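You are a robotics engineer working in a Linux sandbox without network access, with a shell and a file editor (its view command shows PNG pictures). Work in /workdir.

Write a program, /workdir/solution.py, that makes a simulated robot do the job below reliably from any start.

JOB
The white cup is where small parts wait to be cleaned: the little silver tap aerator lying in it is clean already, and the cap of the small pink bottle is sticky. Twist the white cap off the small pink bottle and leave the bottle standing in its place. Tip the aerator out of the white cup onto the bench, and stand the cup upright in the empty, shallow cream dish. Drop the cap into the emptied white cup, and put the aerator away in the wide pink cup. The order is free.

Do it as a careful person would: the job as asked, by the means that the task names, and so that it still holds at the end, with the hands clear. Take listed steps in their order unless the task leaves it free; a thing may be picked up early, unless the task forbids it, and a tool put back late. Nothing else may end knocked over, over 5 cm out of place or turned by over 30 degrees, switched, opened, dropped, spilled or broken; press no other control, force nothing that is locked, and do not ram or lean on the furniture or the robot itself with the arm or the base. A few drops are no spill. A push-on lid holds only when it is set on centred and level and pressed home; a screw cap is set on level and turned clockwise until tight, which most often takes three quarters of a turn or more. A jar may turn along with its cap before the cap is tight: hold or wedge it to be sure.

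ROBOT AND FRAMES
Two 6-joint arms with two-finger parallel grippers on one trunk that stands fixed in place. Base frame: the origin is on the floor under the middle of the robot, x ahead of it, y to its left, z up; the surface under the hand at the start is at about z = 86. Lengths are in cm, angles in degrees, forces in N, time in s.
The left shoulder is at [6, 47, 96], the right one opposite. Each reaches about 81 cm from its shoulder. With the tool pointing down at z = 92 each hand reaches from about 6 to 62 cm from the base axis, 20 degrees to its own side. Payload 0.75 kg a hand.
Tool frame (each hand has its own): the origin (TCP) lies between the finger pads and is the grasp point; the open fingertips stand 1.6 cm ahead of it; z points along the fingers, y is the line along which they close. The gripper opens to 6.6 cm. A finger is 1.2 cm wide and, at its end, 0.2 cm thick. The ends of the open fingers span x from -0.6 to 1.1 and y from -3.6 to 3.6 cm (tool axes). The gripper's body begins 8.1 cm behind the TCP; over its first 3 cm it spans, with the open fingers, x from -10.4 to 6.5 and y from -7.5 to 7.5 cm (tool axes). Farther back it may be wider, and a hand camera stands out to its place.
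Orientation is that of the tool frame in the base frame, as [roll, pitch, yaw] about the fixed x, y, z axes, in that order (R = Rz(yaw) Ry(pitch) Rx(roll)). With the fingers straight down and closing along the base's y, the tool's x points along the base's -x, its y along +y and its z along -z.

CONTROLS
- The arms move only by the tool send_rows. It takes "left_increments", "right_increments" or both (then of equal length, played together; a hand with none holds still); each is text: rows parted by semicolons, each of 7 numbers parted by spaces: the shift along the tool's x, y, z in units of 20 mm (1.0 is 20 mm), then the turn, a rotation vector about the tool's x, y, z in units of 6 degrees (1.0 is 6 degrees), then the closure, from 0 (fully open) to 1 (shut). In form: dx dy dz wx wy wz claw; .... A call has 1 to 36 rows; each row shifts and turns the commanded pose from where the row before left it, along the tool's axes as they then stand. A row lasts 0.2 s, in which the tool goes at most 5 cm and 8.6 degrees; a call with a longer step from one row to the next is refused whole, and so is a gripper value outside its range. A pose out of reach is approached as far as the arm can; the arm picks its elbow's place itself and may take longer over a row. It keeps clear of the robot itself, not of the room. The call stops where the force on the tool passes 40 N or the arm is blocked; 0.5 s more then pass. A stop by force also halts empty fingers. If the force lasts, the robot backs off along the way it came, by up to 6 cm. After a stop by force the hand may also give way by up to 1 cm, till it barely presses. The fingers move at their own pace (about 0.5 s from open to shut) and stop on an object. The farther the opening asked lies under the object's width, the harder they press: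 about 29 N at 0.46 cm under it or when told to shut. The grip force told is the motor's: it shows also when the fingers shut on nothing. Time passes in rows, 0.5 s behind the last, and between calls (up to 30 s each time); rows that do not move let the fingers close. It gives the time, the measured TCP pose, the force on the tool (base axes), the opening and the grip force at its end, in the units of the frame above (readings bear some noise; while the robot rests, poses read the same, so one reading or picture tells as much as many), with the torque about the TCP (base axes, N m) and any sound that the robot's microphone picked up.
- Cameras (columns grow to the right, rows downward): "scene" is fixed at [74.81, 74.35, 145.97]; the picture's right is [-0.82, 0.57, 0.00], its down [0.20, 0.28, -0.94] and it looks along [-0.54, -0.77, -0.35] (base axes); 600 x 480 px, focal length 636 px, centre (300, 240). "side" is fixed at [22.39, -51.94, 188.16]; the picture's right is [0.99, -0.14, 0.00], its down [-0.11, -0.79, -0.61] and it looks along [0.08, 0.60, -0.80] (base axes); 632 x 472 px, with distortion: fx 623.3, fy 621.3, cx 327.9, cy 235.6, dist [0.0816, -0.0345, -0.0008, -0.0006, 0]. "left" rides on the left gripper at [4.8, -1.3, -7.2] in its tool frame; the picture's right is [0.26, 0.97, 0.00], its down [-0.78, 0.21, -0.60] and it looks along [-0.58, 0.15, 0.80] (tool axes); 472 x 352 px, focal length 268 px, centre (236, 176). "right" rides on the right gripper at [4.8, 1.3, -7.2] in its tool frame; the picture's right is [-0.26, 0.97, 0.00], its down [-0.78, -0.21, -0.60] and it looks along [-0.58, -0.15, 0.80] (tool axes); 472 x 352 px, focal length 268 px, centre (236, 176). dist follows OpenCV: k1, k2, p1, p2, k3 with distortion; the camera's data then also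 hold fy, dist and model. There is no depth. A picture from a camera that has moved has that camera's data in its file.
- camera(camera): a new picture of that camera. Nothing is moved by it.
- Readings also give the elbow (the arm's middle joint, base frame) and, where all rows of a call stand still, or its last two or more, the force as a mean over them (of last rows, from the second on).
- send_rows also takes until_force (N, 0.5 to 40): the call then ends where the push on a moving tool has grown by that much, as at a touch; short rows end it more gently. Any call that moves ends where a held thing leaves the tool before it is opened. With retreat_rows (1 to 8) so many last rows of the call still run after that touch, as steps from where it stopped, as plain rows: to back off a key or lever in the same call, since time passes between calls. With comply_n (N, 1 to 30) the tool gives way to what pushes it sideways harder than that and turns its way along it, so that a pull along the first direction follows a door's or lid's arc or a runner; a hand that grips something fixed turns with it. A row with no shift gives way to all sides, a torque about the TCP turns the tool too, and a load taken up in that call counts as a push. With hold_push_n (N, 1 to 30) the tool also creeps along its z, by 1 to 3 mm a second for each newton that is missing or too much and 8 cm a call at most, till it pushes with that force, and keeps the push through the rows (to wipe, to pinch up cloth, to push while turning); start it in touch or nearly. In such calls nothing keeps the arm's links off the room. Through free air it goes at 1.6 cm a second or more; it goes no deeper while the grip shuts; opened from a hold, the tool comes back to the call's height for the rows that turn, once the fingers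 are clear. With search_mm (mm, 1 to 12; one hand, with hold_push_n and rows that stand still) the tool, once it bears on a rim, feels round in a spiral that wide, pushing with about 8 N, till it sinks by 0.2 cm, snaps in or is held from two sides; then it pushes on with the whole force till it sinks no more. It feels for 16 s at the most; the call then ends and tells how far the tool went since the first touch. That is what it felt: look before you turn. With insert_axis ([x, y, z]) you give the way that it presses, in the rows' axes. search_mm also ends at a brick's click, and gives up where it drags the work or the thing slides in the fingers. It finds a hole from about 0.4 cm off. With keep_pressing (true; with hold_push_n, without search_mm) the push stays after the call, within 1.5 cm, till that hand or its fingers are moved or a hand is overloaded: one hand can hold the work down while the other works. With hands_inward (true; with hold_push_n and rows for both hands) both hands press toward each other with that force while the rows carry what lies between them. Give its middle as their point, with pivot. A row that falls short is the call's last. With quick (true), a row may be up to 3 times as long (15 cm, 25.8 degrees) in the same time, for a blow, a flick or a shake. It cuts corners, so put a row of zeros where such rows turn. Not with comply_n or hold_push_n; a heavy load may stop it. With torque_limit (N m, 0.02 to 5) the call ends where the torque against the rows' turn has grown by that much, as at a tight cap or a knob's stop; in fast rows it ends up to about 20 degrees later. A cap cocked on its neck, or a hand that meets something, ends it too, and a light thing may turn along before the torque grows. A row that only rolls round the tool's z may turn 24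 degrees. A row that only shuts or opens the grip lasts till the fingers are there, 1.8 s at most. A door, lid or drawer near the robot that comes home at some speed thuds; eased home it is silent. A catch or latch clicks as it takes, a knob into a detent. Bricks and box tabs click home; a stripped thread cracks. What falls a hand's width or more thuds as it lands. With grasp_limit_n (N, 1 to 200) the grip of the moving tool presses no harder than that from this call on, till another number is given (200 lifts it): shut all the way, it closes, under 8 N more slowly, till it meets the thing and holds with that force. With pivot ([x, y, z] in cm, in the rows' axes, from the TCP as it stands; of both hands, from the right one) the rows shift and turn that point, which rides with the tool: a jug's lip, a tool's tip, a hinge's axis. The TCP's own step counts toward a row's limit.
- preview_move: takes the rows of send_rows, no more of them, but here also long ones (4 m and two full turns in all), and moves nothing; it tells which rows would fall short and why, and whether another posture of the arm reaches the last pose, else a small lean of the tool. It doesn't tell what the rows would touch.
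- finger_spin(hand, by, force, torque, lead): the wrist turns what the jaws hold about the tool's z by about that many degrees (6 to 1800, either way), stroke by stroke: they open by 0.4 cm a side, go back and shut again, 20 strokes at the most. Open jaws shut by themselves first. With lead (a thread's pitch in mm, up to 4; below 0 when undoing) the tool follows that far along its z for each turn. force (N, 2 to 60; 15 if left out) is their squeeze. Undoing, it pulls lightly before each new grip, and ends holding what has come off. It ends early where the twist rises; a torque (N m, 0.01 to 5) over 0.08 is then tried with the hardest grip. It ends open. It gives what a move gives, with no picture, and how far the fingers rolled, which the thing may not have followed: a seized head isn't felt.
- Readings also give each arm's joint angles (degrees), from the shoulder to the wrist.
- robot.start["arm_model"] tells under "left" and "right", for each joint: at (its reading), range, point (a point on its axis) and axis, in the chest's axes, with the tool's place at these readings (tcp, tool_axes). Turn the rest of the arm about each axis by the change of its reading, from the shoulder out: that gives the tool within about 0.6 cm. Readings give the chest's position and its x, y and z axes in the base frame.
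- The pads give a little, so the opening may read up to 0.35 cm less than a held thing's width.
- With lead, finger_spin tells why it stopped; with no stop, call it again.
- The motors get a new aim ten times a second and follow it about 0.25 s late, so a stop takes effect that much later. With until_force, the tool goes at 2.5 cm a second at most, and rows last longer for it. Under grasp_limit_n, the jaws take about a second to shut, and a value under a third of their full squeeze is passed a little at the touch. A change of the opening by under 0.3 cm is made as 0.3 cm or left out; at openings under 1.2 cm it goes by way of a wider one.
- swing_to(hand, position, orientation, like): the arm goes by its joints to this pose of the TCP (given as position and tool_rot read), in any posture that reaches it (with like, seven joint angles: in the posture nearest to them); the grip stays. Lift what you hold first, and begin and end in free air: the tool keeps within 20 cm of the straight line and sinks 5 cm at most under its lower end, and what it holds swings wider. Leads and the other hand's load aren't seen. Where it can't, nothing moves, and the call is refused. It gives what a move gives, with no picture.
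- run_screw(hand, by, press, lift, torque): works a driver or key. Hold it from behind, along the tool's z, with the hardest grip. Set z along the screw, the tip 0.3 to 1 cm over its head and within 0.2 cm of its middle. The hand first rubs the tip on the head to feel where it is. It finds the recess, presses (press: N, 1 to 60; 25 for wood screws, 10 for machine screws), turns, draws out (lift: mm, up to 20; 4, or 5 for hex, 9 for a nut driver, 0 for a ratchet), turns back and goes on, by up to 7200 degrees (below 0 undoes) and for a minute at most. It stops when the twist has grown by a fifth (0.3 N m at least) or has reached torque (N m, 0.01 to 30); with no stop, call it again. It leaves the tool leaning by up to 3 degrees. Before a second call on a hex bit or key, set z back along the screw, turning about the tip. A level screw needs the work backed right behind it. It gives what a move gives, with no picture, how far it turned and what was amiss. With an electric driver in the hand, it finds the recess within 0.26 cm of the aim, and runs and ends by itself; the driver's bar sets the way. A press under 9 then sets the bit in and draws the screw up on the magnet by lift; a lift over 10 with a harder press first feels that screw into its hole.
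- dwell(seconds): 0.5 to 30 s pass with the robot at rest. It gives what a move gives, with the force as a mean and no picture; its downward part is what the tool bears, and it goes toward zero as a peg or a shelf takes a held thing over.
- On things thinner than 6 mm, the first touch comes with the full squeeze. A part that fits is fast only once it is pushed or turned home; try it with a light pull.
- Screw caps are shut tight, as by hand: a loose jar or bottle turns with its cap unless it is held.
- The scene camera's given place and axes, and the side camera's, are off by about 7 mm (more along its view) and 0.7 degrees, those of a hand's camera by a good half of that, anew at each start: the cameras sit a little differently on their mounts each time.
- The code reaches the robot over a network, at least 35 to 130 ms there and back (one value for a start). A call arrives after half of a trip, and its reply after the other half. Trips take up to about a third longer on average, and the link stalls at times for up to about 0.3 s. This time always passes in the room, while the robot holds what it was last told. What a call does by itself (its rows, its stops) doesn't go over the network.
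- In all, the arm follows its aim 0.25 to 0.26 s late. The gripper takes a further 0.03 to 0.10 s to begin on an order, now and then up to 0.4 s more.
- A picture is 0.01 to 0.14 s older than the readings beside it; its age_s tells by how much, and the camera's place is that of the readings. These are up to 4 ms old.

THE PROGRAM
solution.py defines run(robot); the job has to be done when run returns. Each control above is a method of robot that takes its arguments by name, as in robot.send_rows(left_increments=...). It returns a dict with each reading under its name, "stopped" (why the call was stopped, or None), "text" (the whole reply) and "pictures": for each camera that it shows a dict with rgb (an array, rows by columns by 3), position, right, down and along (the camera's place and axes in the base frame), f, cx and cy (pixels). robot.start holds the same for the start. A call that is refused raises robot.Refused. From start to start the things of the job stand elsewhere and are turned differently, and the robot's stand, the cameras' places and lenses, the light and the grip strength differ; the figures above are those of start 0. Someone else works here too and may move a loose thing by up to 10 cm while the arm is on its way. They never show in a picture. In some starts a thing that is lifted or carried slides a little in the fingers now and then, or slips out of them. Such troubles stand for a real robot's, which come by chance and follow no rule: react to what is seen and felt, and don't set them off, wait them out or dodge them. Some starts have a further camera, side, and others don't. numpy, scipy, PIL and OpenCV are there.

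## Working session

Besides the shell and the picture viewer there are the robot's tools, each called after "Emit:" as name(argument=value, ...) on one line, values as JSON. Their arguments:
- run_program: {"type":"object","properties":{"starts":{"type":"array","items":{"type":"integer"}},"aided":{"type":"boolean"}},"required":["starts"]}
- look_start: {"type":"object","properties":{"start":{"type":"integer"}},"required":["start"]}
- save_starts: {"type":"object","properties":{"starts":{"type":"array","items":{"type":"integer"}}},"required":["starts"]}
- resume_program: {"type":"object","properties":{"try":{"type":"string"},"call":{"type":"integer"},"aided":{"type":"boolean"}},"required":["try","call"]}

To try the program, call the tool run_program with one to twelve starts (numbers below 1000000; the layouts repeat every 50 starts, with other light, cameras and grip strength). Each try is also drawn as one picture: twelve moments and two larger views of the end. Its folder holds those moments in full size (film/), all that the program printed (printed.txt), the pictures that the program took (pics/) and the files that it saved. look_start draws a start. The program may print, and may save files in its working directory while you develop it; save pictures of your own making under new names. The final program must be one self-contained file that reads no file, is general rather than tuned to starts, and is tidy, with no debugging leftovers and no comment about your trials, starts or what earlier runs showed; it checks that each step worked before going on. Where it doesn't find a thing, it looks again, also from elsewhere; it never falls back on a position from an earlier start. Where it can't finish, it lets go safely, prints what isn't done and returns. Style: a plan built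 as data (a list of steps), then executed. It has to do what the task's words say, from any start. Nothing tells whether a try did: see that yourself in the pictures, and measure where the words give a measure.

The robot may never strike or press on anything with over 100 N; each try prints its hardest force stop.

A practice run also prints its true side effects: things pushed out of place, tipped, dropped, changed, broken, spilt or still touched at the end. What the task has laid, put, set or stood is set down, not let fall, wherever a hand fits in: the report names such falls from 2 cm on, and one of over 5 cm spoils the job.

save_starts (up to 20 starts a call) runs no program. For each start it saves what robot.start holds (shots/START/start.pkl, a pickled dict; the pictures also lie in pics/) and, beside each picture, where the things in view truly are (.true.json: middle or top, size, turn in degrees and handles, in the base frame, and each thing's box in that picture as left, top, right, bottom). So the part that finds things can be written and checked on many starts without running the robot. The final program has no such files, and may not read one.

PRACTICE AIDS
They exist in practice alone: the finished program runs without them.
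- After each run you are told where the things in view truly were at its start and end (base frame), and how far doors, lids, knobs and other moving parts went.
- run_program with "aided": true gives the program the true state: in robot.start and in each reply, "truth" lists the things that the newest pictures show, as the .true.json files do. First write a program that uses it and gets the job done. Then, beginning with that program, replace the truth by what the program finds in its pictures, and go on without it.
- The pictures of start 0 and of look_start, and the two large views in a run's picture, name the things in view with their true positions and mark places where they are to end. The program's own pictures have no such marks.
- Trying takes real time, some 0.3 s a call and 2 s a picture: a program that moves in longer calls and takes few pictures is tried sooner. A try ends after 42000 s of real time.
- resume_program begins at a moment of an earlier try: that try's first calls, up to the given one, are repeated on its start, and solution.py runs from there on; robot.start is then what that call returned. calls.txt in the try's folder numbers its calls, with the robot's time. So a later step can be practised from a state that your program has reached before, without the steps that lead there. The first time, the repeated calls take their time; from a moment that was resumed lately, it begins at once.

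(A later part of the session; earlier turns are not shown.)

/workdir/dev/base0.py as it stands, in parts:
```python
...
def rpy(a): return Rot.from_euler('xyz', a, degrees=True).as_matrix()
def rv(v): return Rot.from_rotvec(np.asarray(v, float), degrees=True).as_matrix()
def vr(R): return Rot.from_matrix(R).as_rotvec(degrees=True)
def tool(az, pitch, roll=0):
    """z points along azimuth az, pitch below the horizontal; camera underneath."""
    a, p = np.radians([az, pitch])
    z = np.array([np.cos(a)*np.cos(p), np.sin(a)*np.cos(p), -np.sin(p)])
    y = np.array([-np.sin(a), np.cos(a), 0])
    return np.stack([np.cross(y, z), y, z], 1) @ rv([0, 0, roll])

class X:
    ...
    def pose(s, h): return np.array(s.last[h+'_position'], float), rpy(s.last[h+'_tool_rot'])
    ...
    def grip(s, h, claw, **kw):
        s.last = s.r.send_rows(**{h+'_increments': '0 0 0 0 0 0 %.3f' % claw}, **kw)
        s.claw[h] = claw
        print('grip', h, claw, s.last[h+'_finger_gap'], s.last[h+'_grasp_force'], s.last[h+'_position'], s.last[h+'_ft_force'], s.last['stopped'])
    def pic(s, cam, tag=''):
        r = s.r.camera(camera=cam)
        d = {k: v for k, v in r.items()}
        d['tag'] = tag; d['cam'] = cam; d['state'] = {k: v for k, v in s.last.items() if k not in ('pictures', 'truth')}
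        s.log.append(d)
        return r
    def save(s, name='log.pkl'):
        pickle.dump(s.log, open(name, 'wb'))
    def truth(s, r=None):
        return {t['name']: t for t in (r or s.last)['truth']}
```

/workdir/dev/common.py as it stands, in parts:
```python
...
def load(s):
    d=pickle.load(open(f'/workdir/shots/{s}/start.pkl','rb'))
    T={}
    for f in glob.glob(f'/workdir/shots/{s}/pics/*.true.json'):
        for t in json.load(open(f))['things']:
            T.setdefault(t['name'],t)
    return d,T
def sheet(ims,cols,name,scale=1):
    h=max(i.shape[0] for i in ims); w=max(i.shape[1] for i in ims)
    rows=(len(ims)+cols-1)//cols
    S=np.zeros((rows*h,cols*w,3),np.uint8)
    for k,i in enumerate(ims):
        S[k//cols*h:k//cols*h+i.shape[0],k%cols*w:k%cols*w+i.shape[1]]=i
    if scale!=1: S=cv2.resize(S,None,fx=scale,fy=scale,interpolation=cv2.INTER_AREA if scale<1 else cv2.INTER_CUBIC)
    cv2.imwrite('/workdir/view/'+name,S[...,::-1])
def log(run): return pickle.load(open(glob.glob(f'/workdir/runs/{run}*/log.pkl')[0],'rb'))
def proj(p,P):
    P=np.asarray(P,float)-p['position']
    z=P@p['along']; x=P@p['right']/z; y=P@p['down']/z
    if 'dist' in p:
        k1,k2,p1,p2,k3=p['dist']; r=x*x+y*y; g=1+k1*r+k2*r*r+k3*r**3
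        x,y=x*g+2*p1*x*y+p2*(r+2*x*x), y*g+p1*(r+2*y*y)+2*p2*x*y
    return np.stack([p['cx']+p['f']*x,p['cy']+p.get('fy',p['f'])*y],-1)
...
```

View /workdir/view/a.png

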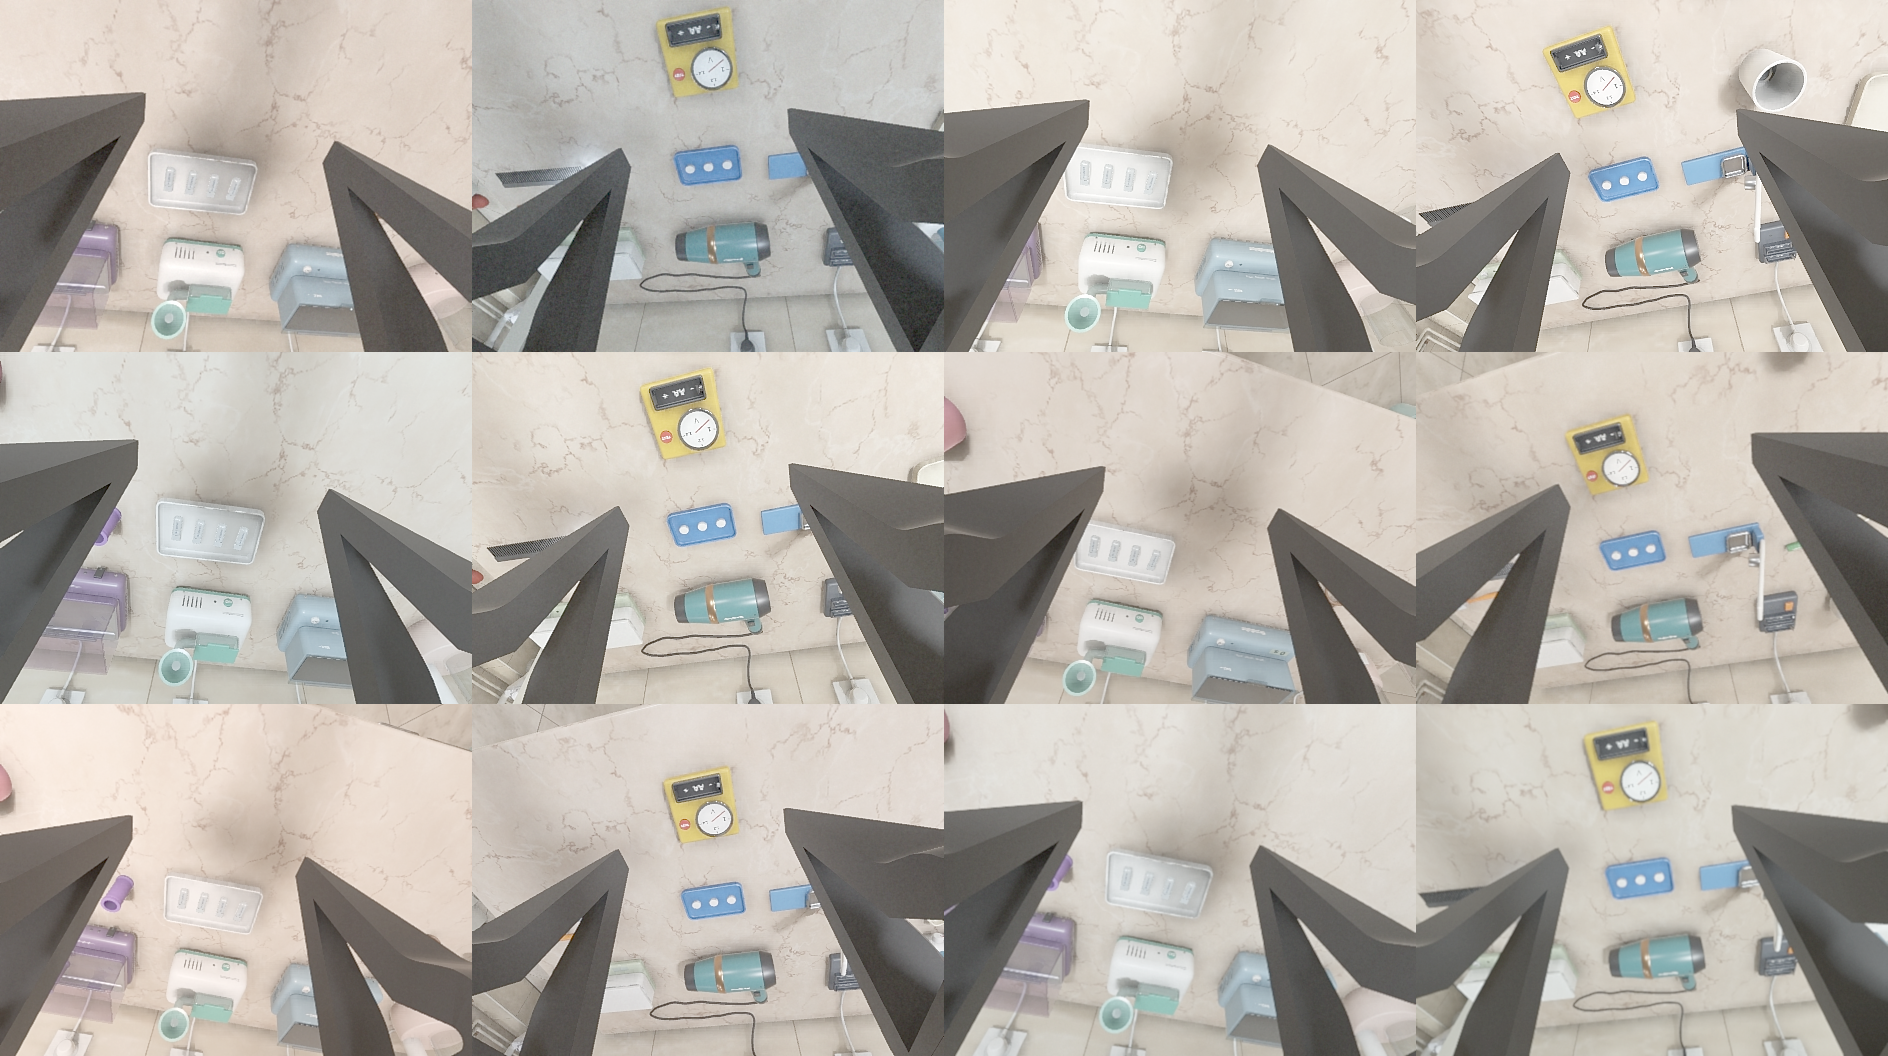

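View /workdir/view/b.png

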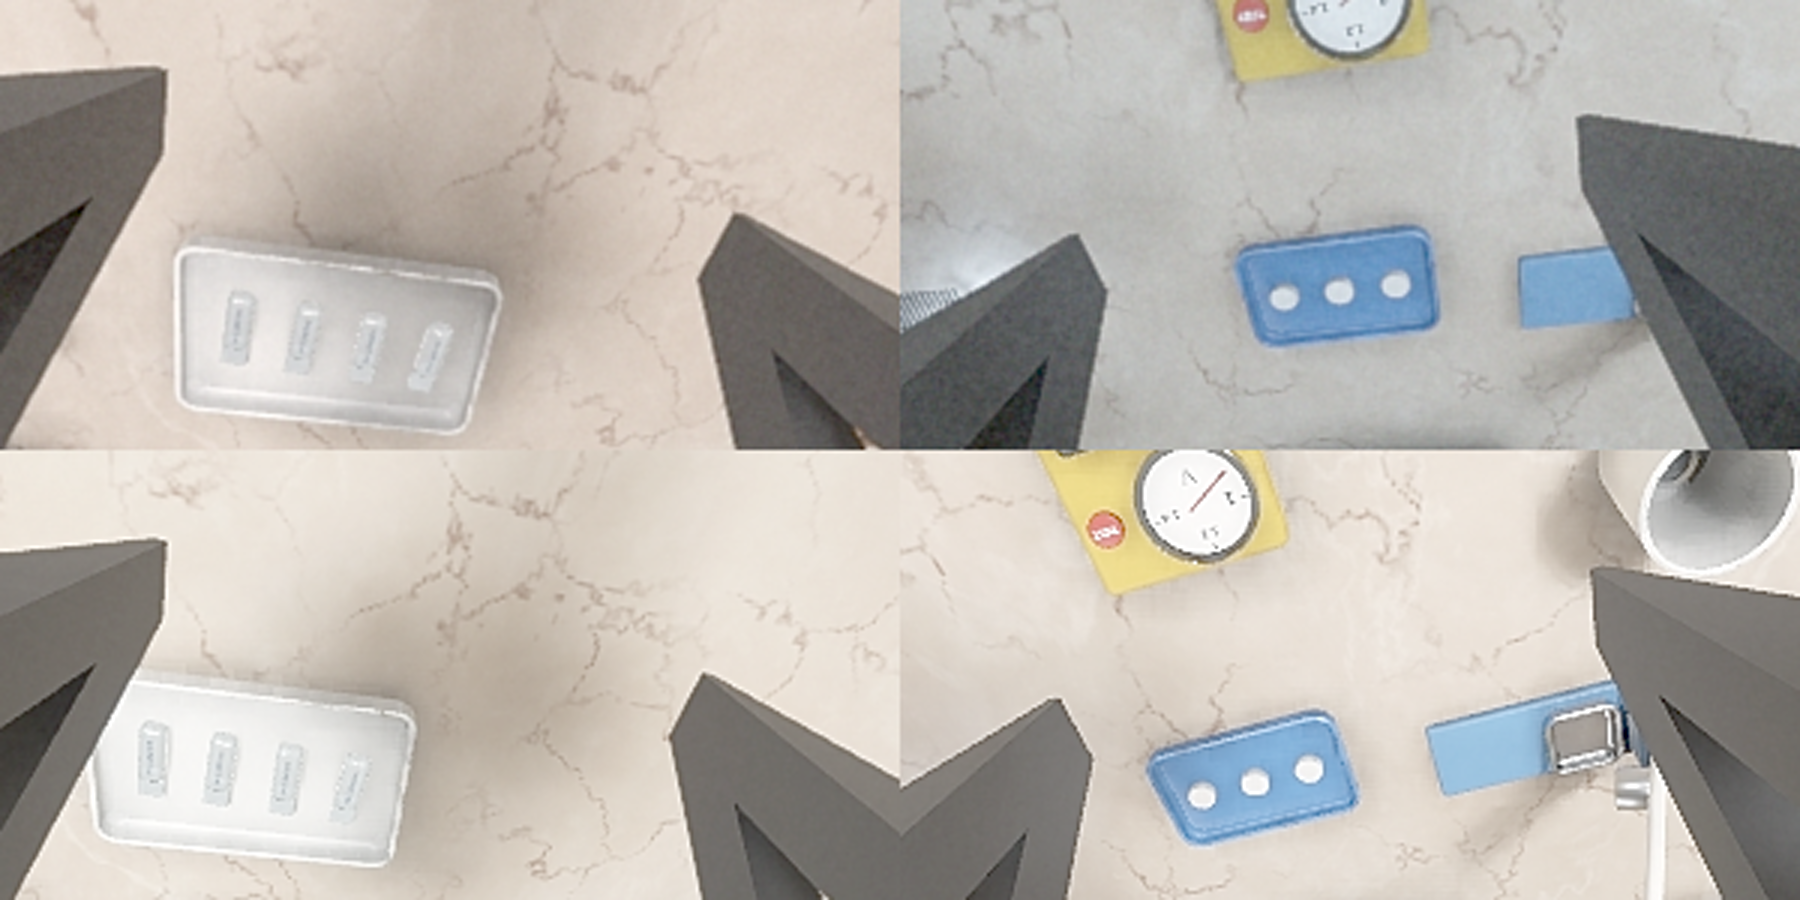

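```bash
cd /workdir; cat > dev/kin0.py <<'E'
class Kin:
    def __init__(s, start, h):
        m = start['arm_model'][h]
        use = [0, 1, 3, 4, 5, 6]
        s.at = np.array(m['at'])[use]; s.range = np.array(m['range'])[use]
        org = np.array(start['chest position'])
        s.point = np.array(m['point'])[use] + org; s.axis = np.array(m['axis'])[use]
        s.axis /= np.linalg.norm(s.axis, axis=1)[:, None]
        s.tcp = np.array(m['tcp']) + org; s.R0 = Rot.from_matrix(np.array(m['tool_axes']).T).as_matrix()
        s.S = s.point[1]; a = s.point[2]-s.S; b = s.point[4]-s.point[2]
        s.L1, s.L2, s.L3 = np.linalg.norm(a), np.linalg.norm(b), np.linalg.norm(s.tcp-s.point[4])
        s.sg = np.sign(s.axis[0, 2])
        s.e1 = np.degrees(np.arctan2(a[2], a[0])); s.e2 = np.degrees(np.arctan2(b[2], b[0]))
    def fk(s, q):
        R = np.eye(3); t = np.zeros(3); pts = []; axs = []
        for i in range(6):
            pts.append(R @ s.point[i] + t); axs.append(R @ s.axis[i])
            Ri = rv(s.axis[i]*(q[i]-s.at[i]))
            t = t + R @ (s.point[i]-Ri @ s.point[i]); R = R @ Ri
        s.pts, s.axs = np.array(pts), np.array(axs)
        return R @ s.tcp + t, R @ s.R0
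    def ik(s, p, R):
        d = np.asarray(p)-s.L3*R[:, 2]-s.S
        az = np.arctan2(d[1], d[0]); r = np.hypot(d[0], d[1]); D = np.linalg.norm(d)
        if D > s.L1+s.L2-0.3 or D < 10: return []
        e1 = np.arctan2(d[2], r)+np.arccos((s.L1**2+D*D-s.L2**2)/(2*s.L1*D))
        e2 = np.arctan2(d[2]-s.L1*np.sin(e1), r-s.L1*np.cos(e1))
        F = rv([0, 0, np.degrees(az)]) @ rv([0, -np.degrees(e2), 0])
        M = F.T @ np.stack([R[:, 2], R[:, 1], -R[:, 0]], 1)
        a, b, c = Rot.from_matrix(M).as_euler('XYX', degrees=True)
        out = []
        for a, b, c in ((a, b, c), (a+180, -b, c+180)):
            a, c = (a+180) % 360-180, (c+180) % 360-180
            q2 = s.at[1]+s.e1-np.degrees(e1)
            q = np.array([s.sg*np.degrees(az), q2, s.at[2]+np.degrees(e1-e2)-(s.e1-s.e2), s.sg*a, b, s.sg*c])
            if np.all(q > s.range[:, 0]+2) and np.all(q < s.range[:, 1]-2): out.append(q)
        return out
def q7(q): return [float(v) for v in np.insert(q, 2, 0)]
def q6(q): return np.delete(np.array(q, float), 2)
E
cat dev/base0.py dev/kin0.py > dev/lib0.py; cd dev; python3 -c "
from common import *; from lib0 import *
d,T=load(0)
for e in log('002'):
  for h in ['left','right']:
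    k=Kin(d,h); st=e['state']; q=q6(st[h+'_joint angles'])
    p,R=k.fk(q); print(h,p-st[h+'_position'],vr(R@rpy(st[h+'_tool_rot']).T),[i-q for i in k.ik(np.array(st[h+'_position']),rpy(st[h+'_tool_rot']))])
print(k.L1,k.L2,k.L3)
"
cat > e2.py <<'E'
def run(robot):
    x = X(robot)
    T = x.truth(robot.start); b = np.array(T['mini rose water bottle']['centre'])
    rng = np.random.default_rng(int(abs(robot.start['left_position'][1])*100))
    for h in ('right', 'left'):
        k = Kin(robot.start, h); home = x.cmd[h]
        for c in (0.2, 0.4, 0.6, 0.0):
            x.grip(h, c); x.pic(h, 'finger')
        n = 0
        while n < 22:
            look = b+[rng.uniform(0, 10), rng.uniform(-12, 8), -4]
            az0 = np.degrees(np.arctan2(look[1]-k.S[1], look[0]-k.S[0]))
            R = tool(az0+rng.uniform(-60, 60), rng.uniform(30, 100), rng.choice([0, 0, 180, rng.uniform(-180, 180)]))
            if h == 'left': al = np.array([-.58, .15, .8])
            else: al = np.array([-.58, -.15, .8])
            v = R @ (al+[0.3, 0, 0]); v /= np.linalg.norm(v)
            if v[2] > -0.45: continue
            cam = look-v*(rng.uniform(24, 32)/-v[2])
            p = cam-R @ [4.8, 0, -7.2]
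            if p[2] < 106 or p[0] > b[0]+4 or p[0] < 12: continue
            qs = k.ik(p, R)
            if not qs: continue
            qn = q6(x.last[h+'_joint angles'])
            q = min(qs, key=lambda q: np.abs(q-qn).sum())
            path = [k.fk(qn+(q-qn)*t) for t in np.linspace(0, 1, 15)]
            pts = np.array([pp+RR @ o for pp, RR in path for o in ([0, 0, 2], [-10, 0, -9], [6, 7, -9], [6, -7, -9])])
            if pts[:, 2].min() < 100 or ((pts[:, 0] > b[0]+12) & (pts[:, 2] < 113)).any(): continue
            try:
                t0 = x.last['clock']
                x.last = robot.swing_to(hand=h, position=list(p), orientation=list(Rot.from_matrix(R).as_euler('xyz', degrees=True)), like=q7(q))
            except robot.Refused as e:
                print('refused', e); continue
            x.cmd[h] = (p, R)
            x.last = robot.dwell(seconds=0.5)
            print(h, q, q6(x.last[h+'_joint angles'])-q, x.pose(h)[0]-p, x.last['clock']-t0, x.last['stopped'])
            x.pic(h, 'pose'); n += 1
        x.last = robot.swing_to(hand=h, position=list(home[0]), orientation=list(Rot.from_matrix(home[1]).as_euler('xyz', degrees=True)), like=robot.start[h+'_joint angles'])
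    x.save()
E
cat lib0.py e2.py > ../solution.py
```

```text
left [-0.02  0.01 -0.  ] [-0.01  0.06 -0.03] [array([ 0.03, -0.01, -0.  , -0.  , -0.1 ,  0.1 ])]
right [-0.02 -0.02 -0.01] [-0.04  0.04  0.03] [array([-0.01,  0.  , -0.03, -0.  , -0.07,  0.07])]
left [-0.01 -0.   -0.  ] [-0.01  0.06 -0.03] [array([ 0.01, -0.02,  0.01, -0.  , -0.1 ,  0.07])]
right [0.03 0.02 0.  ] [ 0.04 -0.04 -0.02] [array([ 0.01, -0.06,  0.09,  0.  , -0.02,  0.04])]
left [-0.01 -0.    0.01] [-0.01  0.06 -0.03] [array([ 0.01, -0.03,  0.04, -0.  , -0.12,  0.07])]
right [ 0.05 -0.04  0.02] [ 0.01 -0.13  0.01] [array([ 0.03,  0.04, -0.01,  0.08,  0.03,  0.11])]
left [-0.01 -0.    0.01] [-0.01  0.06 -0.03] [array([ 0.01, -0.03,  0.04, -0.  , -0.12,  0.07])]
right [-0.02  0.02 -0.  ] [-0.01 -0.03  0.03] []
left [-0.02  0.    0.04] [ 0.03 -0.04 -0.06] [array([-0.05,  0.01,  0.07,  0.05, -0.12,  0.07])]
right [ 0.01 -0.01  0.04] [ 0.04 -0.09 -0.1 ] []
left [-0.02  0.    0.04] [ 0.03 -0.04 -0.06] [array([-0.05,  0.01,  0.07,  0.05, -0.12,  0.07])]
right [ 0.01 -0.01  0.04] [ 0.04 -0.09 -0.1 ] []
left [-0.02  0.    0.04] [ 0.03 -0.04 -0.06] [array([-0.05,  0.01,  0.07,  0.05, -0.12,  0.07])]
right [ 0.01 -0.01  0.04] [ 0.04 -0.09 -0.1 ] []
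left [0.   0.04 0.03] [ 0.02 -0.03  0.04] [array([ 0.02,  0.06, -0.01,  0.04, -0.09,  0.03])]
right [ 0.02  0.01 -0.04] [-0.03 -0.02 -0.1 ] []
left [ 0.    0.05 -0.03] [0.1  0.04 0.04] [array([ 0.04,  0.01, -0.06,  0.02, -0.09,  0.05])]
right [ 0.   -0.01  0.01] [-0.03 -0.02  0.01] []
30.582388722923525 30.006980854461183 19.980290288181504
```

Emit:
run_program(starts=[0,4,8], aided=true)

```text
start 0: the program ran to its end; ended at 146 s after 150 calls; force stops 0; side effects: none; picture: runs/003_start0/film.png
truly, at the start (base frame, cm): mini rose water bottle middle [35.0, 0.0, 90.0], turned -90.0 degrees; rinsing cup middle [25.5, -11.0, 89.5], turned -115.0 degrees; care bench front strip top [33.0, 12.0, 86.0], turned -90.0 degrees; trinket dish middle [50.9, -10.9, 86.8], turned 81.0 degrees; mini rose water bottle cap middle [35.0, 0.0, 93.7], turned -90.0 degrees; tap aerator middle [25.5, -11.0, 87.1], turned -115.0 degrees; mixing cup middle [33.1, 10.9, 89.0], turned 147.0 degrees; battery tester spring contact middle [30.1, -47.6, 89.0], slid to -0.0 (shut 0.0, open 0.3); battery tester test button middle [34.8, -53.0, 88.2], slid to -0.0 (shut 0.0, open 0.2); battery tester middle [33.2, -50.0, 87.8], turned -90.0 degrees; tablet crusher lever middle [53.0, -32.6, 94.8], turned to -70.0 degrees (shut -70.0, open 8.0); calcium tablet middle [51.0, -48.8, 86.7], turned -90.0 degrees; calcium tablet middle [51.0, -52.0, 86.7], turned -90.0 degrees; tablet dish middle [51.0, -52.0, 86.6], turned -90.0 degrees; calcium tablet middle [51.0, -55.2, 86.7], turned -90.0 degrees; saline pod middle [53.2, 46.3, 86.9], turned -3.0 degrees
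truly, at the end (base frame, cm): mini rose water bottle middle [35.0, 0.0, 90.0], turned -90.0 degrees; rinsing cup middle [25.5, -11.0, 89.5], turned -115.0 degrees; care bench front strip top [33.0, 12.0, 86.0], turned -90.0 degrees; trinket dish middle [50.9, -10.9, 86.8], turned 81.0 degrees; mini rose water bottle cap middle [35.0, 0.0, 93.7], turned -90.0 degrees; tap aerator middle [25.5, -11.0, 87.1], turned -115.0 degrees; mixing cup middle [33.1, 10.9, 89.0], turned 147.0 degrees; battery tester spring contact middle [30.1, -47.6, 89.0], slid to -0.0 (shut 0.0, open 0.3); battery tester test button middle [34.8, -53.0, 88.2], slid to -0.0 (shut 0.0, open 0.2); battery tester middle [33.2, -50.0, 87.8], turned -90.0 degrees; tablet crusher lever middle [53.0, -32.6, 94.8], turned to -70.0 degrees (shut -70.0, open 8.0); calcium tablet middle [51.0, -48.8, 86.7], turned -90.0 degrees; calcium tablet middle [51.0, -52.0, 86.7], turned -90.0 degrees; tablet dish middle [51.0, -52.0, 86.6], turned -90.0 degrees; calcium tablet middle [51.0, -55.2, 86.7], turned -90.0 degrees; saline pod middle [53.2, 46.3, 86.9], turned -3.0 degrees
truly, parts that move: battery tester spring contact slides from 0 (shut) to 3 (open) mm: -0 at the start, -0 to -0 on the way, -0 at the end; battery tester test button slides from 0 (shut) to 2 (open) mm: -0 at the start, -0 to -0 on the way, -0 at the end; tablet crusher lever turns from -70 (shut) to 8 (open) degrees: -70 at the start, -70 to -70 on the way, -70 at the end; electric toothbrush button slides from 0 (shut) to 2 (open) mm: -0 at the start, -0 to -0 on the way, -0 at the end; cordless water flosser dial turns from 0 (shut) to 120 (open) degrees: 0 at the start, 0 to 0 on the way, 0 at the end
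.1000000000000085 None
left [57.   12.76 74.87  6.18 76.66 56.3 ] [ 0.2   0.24  0.53 -0.18  0.54 -0.  ] [-0.22  0.2  -0.66] 2.5 None
left [68.4  12.48 66.12 -7.   93.17 12.94] [-0.    0.62  0.48  0.    0.03  0.06] [ 0.03 -0.07 -0.8 ] 2.3999999999999915 None
left [ 57.79  25.3   50.19  -1.17 108.62 -15.4 ] [ 0.11  0.1   0.71  0.07 -0.22  0.3 ] [-0.08 -0.02 -0.48] 2.3000000000000114 None
left [ 61.93 -31.71 118.64   2.8   57.14  -4.76] [-0.23  1.41 -0.14  0.4   0.56 -0.54] [ 0.12 -0.2  -0.79] 3.0999999999999943 None
left [ 53.19  -0.48  86.95  11.61  73.   -23.17] [ 0.31  0.08  0.65 -0.51  0.    0.17] [-0.11  0.11 -0.54] 2.5 None
left [68.8  25.62 48.06 -9.76 91.73 32.85] [-0.2   0.38  0.44  0.26  0.27 -0.35] [ 0.05  0.08 -0.63] 2.799999999999997 None
left [ 56.01  30.71  36.84   7.76  99.86 -29.64] [ 0.09  0.29  0.56 -0.06  0.04  0.14] [-0.05 -0.01 -0.66] 2.700000000000003 None
left [ 70.82   9.65  79.09 -11.79  65.82  25.9 ] [-0.12  2.55 -0.09  0.19  0.38 -0.4 ] [ 0.16 -0.35 -2.14] 2.700000000000003 None
left [ 90.53 -19.46 104.79 -23.68  70.18  46.04] [-0.03  1.46  0.11  0.28 -0.08 -0.04] [-0.01 -0.4  -0.98] 2.5 None
left [ 79.47  26.7   55.28 -31.16  88.98 -58.9 ] [0.13 0.4  0.42 0.36 0.12 0.2 ] [-0.25 -0.05 -0.65] 3.200000000000003 None
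left [ 92.16   6.2   73.51 -23.85  87.08  60.61] [-0.16  2.3  -0.01  0.15  0.12 -0.61] [ 0.07 -0.59 -1.74] 3.3999999999999915 None
left [60.47 35.58 31.01  1.74 99.18 44.04] [0.03 0.22 0.79 0.06 0.02 0.16] [-0.09  0.03 -0.63] 2.700000000000003 None
left [ 89.96  23.98  59.66 -39.07  84.61 134.37] [-0.26  2.82 -0.36  0.67  0.39 -0.27] [ 0.03 -0.5  -2.55] 3.0 None
left [56.27 25.61 53.48 -2.4  93.46 17.59] [ 0.13  0.49  0.52 -0.2  -0.06  0.21] [-0.06 -0.   -0.73] 3.299999999999997 None
left [ 93.27  18.95  73.21 -47.15  66.28 155.35] [-0.17  2.55 -0.01  0.45  0.12 -0.05] [ 0.02 -0.43 -2.56] 3.700000000000003 None
left [ 76.9  -20.98 114.89  -9.89  49.76  16.38] [ 0.2   1.68 -0.09 -0.21  0.44  0.22] [-0.01 -0.28 -1.07] 3.5999999999999943 None
left [ 65.36  33.    41.    -7.02 102.25  60.35] [ 0.14  0.7  -0.1  -0.08  0.45 -0.45] [-0.08 -0.05 -0.58] 3.4000000000000057 None
left [64.39 21.72 53.15 -1.64 97.15 11.29] [0.11 2.48 0.15 0.04 0.05 0.21] [ 0.12 -0.49 -2.26] 2.5 None
left [60.   14.86 65.64 -0.27 85.15  1.05] [ 0.1   2.34  0.26 -0.03  0.15  0.15] [ 0.16 -0.4  -2.19] 2.0999999999999943 None
left [ -9.73 -40.65 116.9   38.51  96.75 -76.36] [ 0.13  1.05 -0.2  -0.41 -0.05  0.26] [ 0.41  0.14 -0.3 ] 3.200000000000017 None

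start 4: the program ran to its end; ended at 150 s after 150 calls; force stops 0; side effects: none; picture: runs/003_start4/film.png
truly, at the start (base frame, cm): mini rose water bottle middle [40.0, 0.0, 90.0], turned -90.0 degrees; rinsing cup middle [35.6, -9.5, 89.5], turned -83.0 degrees; care bench front strip top [38.0, 12.0, 86.0], turned -90.0 degrees; trinket dish middle [60.9, -10.3, 86.8], turned -51.0 degrees; mini rose water bottle cap middle [40.0, 0.0, 93.7], turned -90.0 degrees; mixing cup middle [43.9, 12.6, 89.0], turned -71.0 degrees; battery tester test button middle [39.8, -53.0, 88.2], slid to -0.0 (shut 0.0, open 0.2); battery tester middle [38.2, -50.0, 87.8], turned -90.0 degrees; tablet crusher lever middle [58.0, -32.6, 94.8], turned to -70.0 degrees (shut -70.0, open 8.0); calcium tablet middle [56.0, -48.8, 86.7], turned -90.0 degrees; calcium tablet middle [56.0, -52.0, 86.7], turned -90.0 degrees; tablet dish middle [56.0, -52.0, 86.6], turned -90.0 degrees; calcium tablet middle [56.0, -55.2, 86.7], turned -90.0 degrees; saline pod middle [58.2, 46.3, 86.9], turned -3.0 degrees; saline pod middle [58.2, 49.9, 86.9], turned -1.0 degrees; saline pod middle [58.2, 42.7, 86.9], turned -1.0 degrees
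truly, at the end (base frame, cm): mini rose water bottle middle [40.0, 0.0, 90.0], turned -90.0 degrees; rinsing cup middle [35.6, -9.5, 89.5], turned -83.0 degrees; care bench front strip top [38.0, 12.0, 86.0], turned -90.0 degrees; trinket dish middle [60.9, -10.3, 86.8], turned -51.0 degrees; mini rose water bottle cap middle [40.0, 0.0, 93.7], turned -90.0 degrees; tap aerator middle [35.6, -9.5, 87.1], turned -83.0 degrees; mixing cup middle [43.9, 12.6, 89.0], turned -71.0 degrees; battery tester test button middle [39.8, -53.0, 88.2], slid to -0.0 (shut 0.0, open 0.2); battery tester middle [38.2, -50.0, 87.8], turned -90.0 degrees; tablet crusher lever middle [58.0, -32.6, 94.8], turned to -70.0 degrees (shut -70.0, open 8.0); calcium tablet middle [56.0, -48.8, 86.7], turned -90.0 degrees; calcium tablet middle [56.0, -52.0, 86.7], turned -90.0 degrees; tablet dish middle [56.0, -52.0, 86.6], turned -90.0 degrees; saline pod middle [58.2, 46.3, 86.9], turned -3.0 degrees; saline pod middle [58.2, 49.9, 86.9], turned -1.0 degrees; calcium tablet middle [56.0, -55.2, 86.7], turned -90.0 degrees
truly, parts that move: battery tester test button slides from 0 (shut) to 2 (open) mm: -0 at the start, -0 to -0 on the way, -0 at the end; tablet crusher lever turns from -70 (shut) to 8 (open) degrees: -70 at the start, -70 to -70 on the way, -70 at the end; cordless water flosser dial turns from 0 (shut) to 120 (open) degrees: 0 at the start, 0 to 0 on the way, 0 at the end; electric toothbrush button slides from 0 (shut) to 2 (open) mm: -0 at the start, -0 to -0 on the way, -0 at the end; batteries drawer slides from 0 (shut) to 370 (open) mm: 0 at the start, 0 to 0 on the way, 0 at the end; roller heater switch turns from -7 (shut) to 7 (open) degrees: -7 at the start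, -7 to -7 on the way, -7 at the end
   25.76] [-0.16  0.13  0.6   0.32  0.1  -0.26] [-0.07  0.25 -0.53] 2.4000000000000057 None
left [ 14.17   5.32  75.37  34.    92.33 -76.91] [ 0.33  0.08  0.73 -0.7  -0.23  0.21] [-0.13  0.03 -0.51] 3.299999999999997 None
left [ 38.56   6.21  78.44  16.28  82.68 -52.51] [-0.06  0.29 -0.14 -0.08  0.32  0.01] [ 0.05  0.09 -0.18] 2.5 None
left [65.51 10.25 76.88 -7.65 71.28 20.  ] [-0.01  0.25  0.72  0.05  0.32 -0.1 ] [-0.08  0.27 -0.66] 2.8999999999999915 None
left [ 11.85 -11.92  93.97  29.51  91.87 -77.3 ] [ 0.15  1.62  0.13 -0.51 -0.27 -0.1 ] [ 0.5  -0.02 -1.02] 3.200000000000003 None
left [ 73.29   9.36  78.16 -13.79  75.61  40.07] [ 0.01  0.14  0.74 -0.01  0.19 -0.07] [-0.06  0.3  -0.61] 3.4000000000000057 None
left [ 74.14   1.34  99.34 -55.4   65.62 -94.34] [-0.14  2.16 -0.04  0.3   0.28  0.14] [ 0.12 -0.26 -1.64] 3.700000000000003 None
left [ 74.68  -0.63 101.34 -50.9   71.52 -77.74] [-0.08  2.03 -0.04  0.1  -0.02 -0.16] [ 0.13 -0.35 -1.39] 2.299999999999997 None
left [ 49.19  30.28  41.12   3.64 100.15 -22.22] [ 0.21  0.52  0.38 -0.24  0.15 -0.28] [-0.07 -0.05 -0.65] 3.299999999999997 None
left [48.25 22.17 56.65 15.06 79.14 50.38] [ 0.05  2.83 -0.25 -0.16  0.56 -0.28] [ 0.27 -0.37 -2.51] 2.9000000000000057 None
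left [ 41.05  17.86  64.92  10.41  87.39 -46.52] [ 0.25  2.64 -0.32 -0.21  0.11  0.42] [ 0.24 -0.46 -2.05] 3.299999999999997 None
left [57.06 29.92 47.89  1.37 86.78 -5.04] [-0.06  0.58  0.31 -0.07  0.32 -0.16] [ 0.02  0.13 -0.72] 2.5 None
left [64.44 24.22 51.23 -3.35 90.17 39.16] [-0.04  2.68 -0.23 -0.05 -0.07 -0.06] [ 0.29 -0.53 -2.31] 2.5 None
left [  -4.61  -28.1   113.21   35.41   87.75 -102.45] [ 0.11  1.3  -0.01 -0.51  0.05  0.15] [ 0.3   0.11 -0.57] 3.799999999999997 None
left [  4.79   4.76  87.14  39.86  95.04 -98.92] [-0.19  0.04  0.76 -0.36 -0.24 -0.28] [-0.09  0.22 -0.48] 2.5999999999999943 None
left [ 49.24  -9.14 102.02   1.19  60.04  -2.61] [-0.04  1.94 -0.12  0.01  0.26 -0.09] [ 0.21 -0.2  -1.33] 3.200000000000017 None
left [ -0.35 -30.46 109.96  38.12  94.27 -78.46] [ 0.15  0.96  0.04 -0.52 -0.17  0.26] [ 0.33  0.12 -0.43] 2.8999999999999773 None
left [  71.24   11.19   84.29  -45.42   74.75 -108.81] [-0.04  0.31  0.71  0.32  0.15  0.31] [-0.09  0.26 -0.72] 3.6000000000000227 None
left [ 20.33 -15.88  97.21  29.86  81.67 -60.95] [ 0.37  1.78 -0.31 -0.76 -0.07 -0.05] [ 0.54 -0.16 -0.95] 3.5 None
left [ 49.56   9.01  85.77  -4.25  43.77 146.23] [-0.26  0.09  0.73  0.45  0.33 -0.83] [-0.1   0.35 -0.7 ] 4.599999999999994 None

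start 8: the program ran to its end; ended at 151 s after 150 calls; force stops 0; side effects: none; picture: runs/003_start8/film.png
truly, at the start (base frame, cm): mini rose water bottle middle [40.0, -10.0, 90.0], turned -90.0 degrees; rinsing cup middle [33.6, -31.2, 89.5], turned -142.0 degrees; care bench front strip top [38.0, 2.0, 86.0], turned -90.0 degrees; trinket dish middle [53.1, -22.9, 86.8], turned -168.0 degrees; mini rose water bottle cap middle [40.0, -10.0, 93.7], turned -90.0 degrees; tap aerator middle [33.6, -31.2, 87.1], turned -142.0 degrees; mixing cup middle [44.8, 0.0, 89.0], turned 175.0 degrees; battery tester spring contact middle [35.1, -57.6, 89.0], slid to -0.0 (shut 0.0, open 0.3); battery tester middle [38.2, -60.0, 87.8], turned -90.0 degrees; battery tester test button middle [39.8, -63.0, 88.2], slid to -0.0 (shut 0.0, open 0.2); tablet crusher lever middle [58.0, -42.6, 94.8], turned to -70.0 degrees (shut -70.0, open 8.0); saline pod middle [58.2, 43.5, 86.9], turned -4.0 degrees; tablet crusher middle [58.0, -46.0, 87.6], turned 0.0 degrees; saline pod middle [58.2, 39.9, 86.9], turned -1.0 degrees; calcium tablet middle [56.0, -58.8, 86.7], turned -90.0 degrees; saline pod middle [58.2, 36.3, 86.9], turned -3.0 degrees
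truly, at the end (base frame, cm): mini rose water bottle middle [40.0, -10.0, 90.0], turned -90.0 degrees; rinsing cup middle [33.6, -31.2, 89.5], turned -142.0 degrees; care bench front strip top [38.0, 2.0, 86.0], turned -90.0 degrees; trinket dish middle [53.1, -22.9, 86.8], turned -168.0 degrees; mini rose water bottle cap middle [40.0, -10.0, 93.7], turned -90.0 degrees; tap aerator middle [33.6, -31.2, 87.1], turned -142.0 degrees; mixing cup middle [44.8, 0.0, 89.0], turned 175.0 degrees; battery tester spring contact middle [35.1, -57.6, 89.0], slid to -0.0 (shut 0.0, open 0.3); battery tester middle [38.2, -60.0, 87.8], turned -90.0 degrees; battery tester test button middle [39.8, -63.0, 88.2], slid to -0.0 (shut 0.0, open 0.2); tablet crusher lever middle [58.0, -42.6, 94.8], turned to -70.0 degrees (shut -70.0, open 8.0); saline pod middle [58.2, 43.5, 86.9], turned -4.0 degrees; saline pod middle [58.2, 39.9, 86.9], turned -1.0 degrees; tablet crusher middle [58.0, -46.0, 87.6], turned 0.0 degrees; calcium tablet middle [56.0, -58.8, 86.7], turned -90.0 degrees; saline pod middle [58.2, 36.3, 86.9], turned -3.0 degrees
truly, parts that move: battery tester spring contact slides from 0 (shut) to 3 (open) mm: -0 at the start, -0 to -0 on the way, -0 at the end; battery tester test button slides from 0 (shut) to 2 (open) mm: -0 at the start, -0 to -0 on the way, -0 at the end; tablet crusher lever turns from -70 (shut) to 8 (open) degrees: -70 at the start, -70 to -70 on the way, -70 at the end; electric toothbrush button slides from 0 (shut) to 2 (open) mm: -0 at the start, -0 to -0 on the way, -0 at the end; cordless water flosser dial turns from 0 (shut) to 120 (open) degrees: 0 at the start, 0 to 0 on the way, 0 at the end; batteries drawer slides from 0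 (shut) to 370 (open) mm: 0 at the start, 0 to 0 on the way, 0 at the end; roller heater switch turns from -7 (shut) to 7 (open) degrees: -7 at the start, -7 to -7 on the way, -7 at the end
-72.14] [-0.16  0.55  0.25  0.53 -0.   -0.06] [ 0.06 -0.   -0.69] 3.5999999999999943 None
left [ 94.18  19.19  65.44 -35.25  73.24  60.56] [-0.08  2.81 -0.34  0.15  0.66 -0.46] [ 0.06 -0.49 -2.4 ] 3.6000000000000085 None
left [68.18 16.9  68.63 -5.17 62.61  9.69] [ 0.12  2.7  -0.23 -0.13  0.89  0.01] [ 0.04 -0.35 -2.58] 2.5 None
left [  72.01   39.35   39.65  -31.64   70.43 -131.77] [-0.11  0.25  1.05  0.34 -0.33  0.07] [ 0.05  0.06 -0.96] 3.6999999999999886 None
left [65.18 -8.28 91.08 -2.2  71.94  5.11] [ 0.12  1.78  0.22  0.1  -0.14 -0.21] [ 0.11 -0.47 -1.34] 3.700000000000003 None
left [ 40.54   9.6   81.97  26.37  63.09 -49.37] [ 0.16  0.4   0.63 -0.37  0.51  0.07] [-0.25  0.15 -0.81] 2.6000000000000085 None
left [ 78.98  28.01  38.65 -15.02 100.77  46.77] [-0.28  0.19  0.95  0.42 -0.27 -0.07] [ 0.08 -0.05 -0.67] 3.0999999999999943 None
left [  70.43   31.39   48.62  -31.52   80.06 -121.54] [0.17 0.31 0.08 0.32 0.14 0.44] [-0.21 -0.1  -0.39] 4.0 None
left [  58.72   20.63   69.21  -20.42   50.94 -149.52] [ 0.18  2.67 -0.01 -0.18  0.36  0.32] [ 0.11 -0.37 -2.81] 2.4000000000000057 None
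left [ 42.78  15.62  64.42  19.11  82.41 -47.59] [ 0.12  2.28  0.58 -0.41  0.09 -0.41] [ 0.28 -0.25 -2.39] 3.0999999999999943 None
left [ 48.68  20.31  59.33  14.07  84.53 -41.5 ] [-0.18  0.19  0.97  0.23 -0.33 -0.2 ] [ 0.05  0.1  -0.67] 2.0 None
left [ 46.47 -27.49 107.73  17.58  69.9  -31.67] [-0.07  1.39 -0.13 -0.08  0.6  -0.53] [ 0.24 -0.18 -0.77] 2.799999999999997 None
left [ 42.36  27.    49.18  22.69  86.44 -51.85] [ 0.14  0.4   0.42 -0.49  0.06  0.35] [ 0.01 -0.01 -0.7 ] 3.000000000000014 None
left [73.66  3.74 75.03 -8.05 78.99 20.02] [-0.26  2.26 -0.23  0.25  0.51 -0.52] [ 0.26 -0.47 -1.72] 2.799999999999983 None
left [57.57 19.97 58.95  5.6  87.92 -2.95] [ 0.13  0.43  0.35 -0.1   0.18  0.05] [-0.09 -0.01 -0.62] 2.200000000000017 None
left [ 84.03   7.52  71.46 -19.2   78.98  41.48] [-0.13  2.28 -0.16  0.1   0.52 -0.08] [ 0.12 -0.51 -1.87] 2.5 None
left [ 45.22  22.84  59.52  11.28  84.   -39.64] [ 0.08  0.46  0.38 -0.18  0.2   0.04] [-0.12  0.03 -0.67] 2.8999999999999773 None
left [ 82.29  25.8   51.6  -18.44  82.9   42.99] [-0.19  0.4   0.4   0.34  0.2  -0.29] [ 0.05  0.06 -0.7 ] 2.9000000000000057 None
left [ 56.1   11.16  75.77  -1.13  52.04 106.04] [ 0.2   2.44 -0.07 -0.17  0.36 -0.24] [ 0.17 -0.46 -2.41] 2.700000000000017 None
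left [ 47.69  13.45  74.84  14.42  75.41 -42.35] [ 0.01  0.25  0.56 -0.12 -0.21 -0.05] [-0.07  0.05 -0.56] 3.799999999999983 None
```

```bash
cd /workdir/dev
python3 -c "
from common import *
L=log('003_start4')
ims=[e['pictures'][e['cam']]['rgb'] for e in L]
sheet(ims[1:3]+ims[4:22],5,'a.png',0.8)
"
```

```text
(no output)
```

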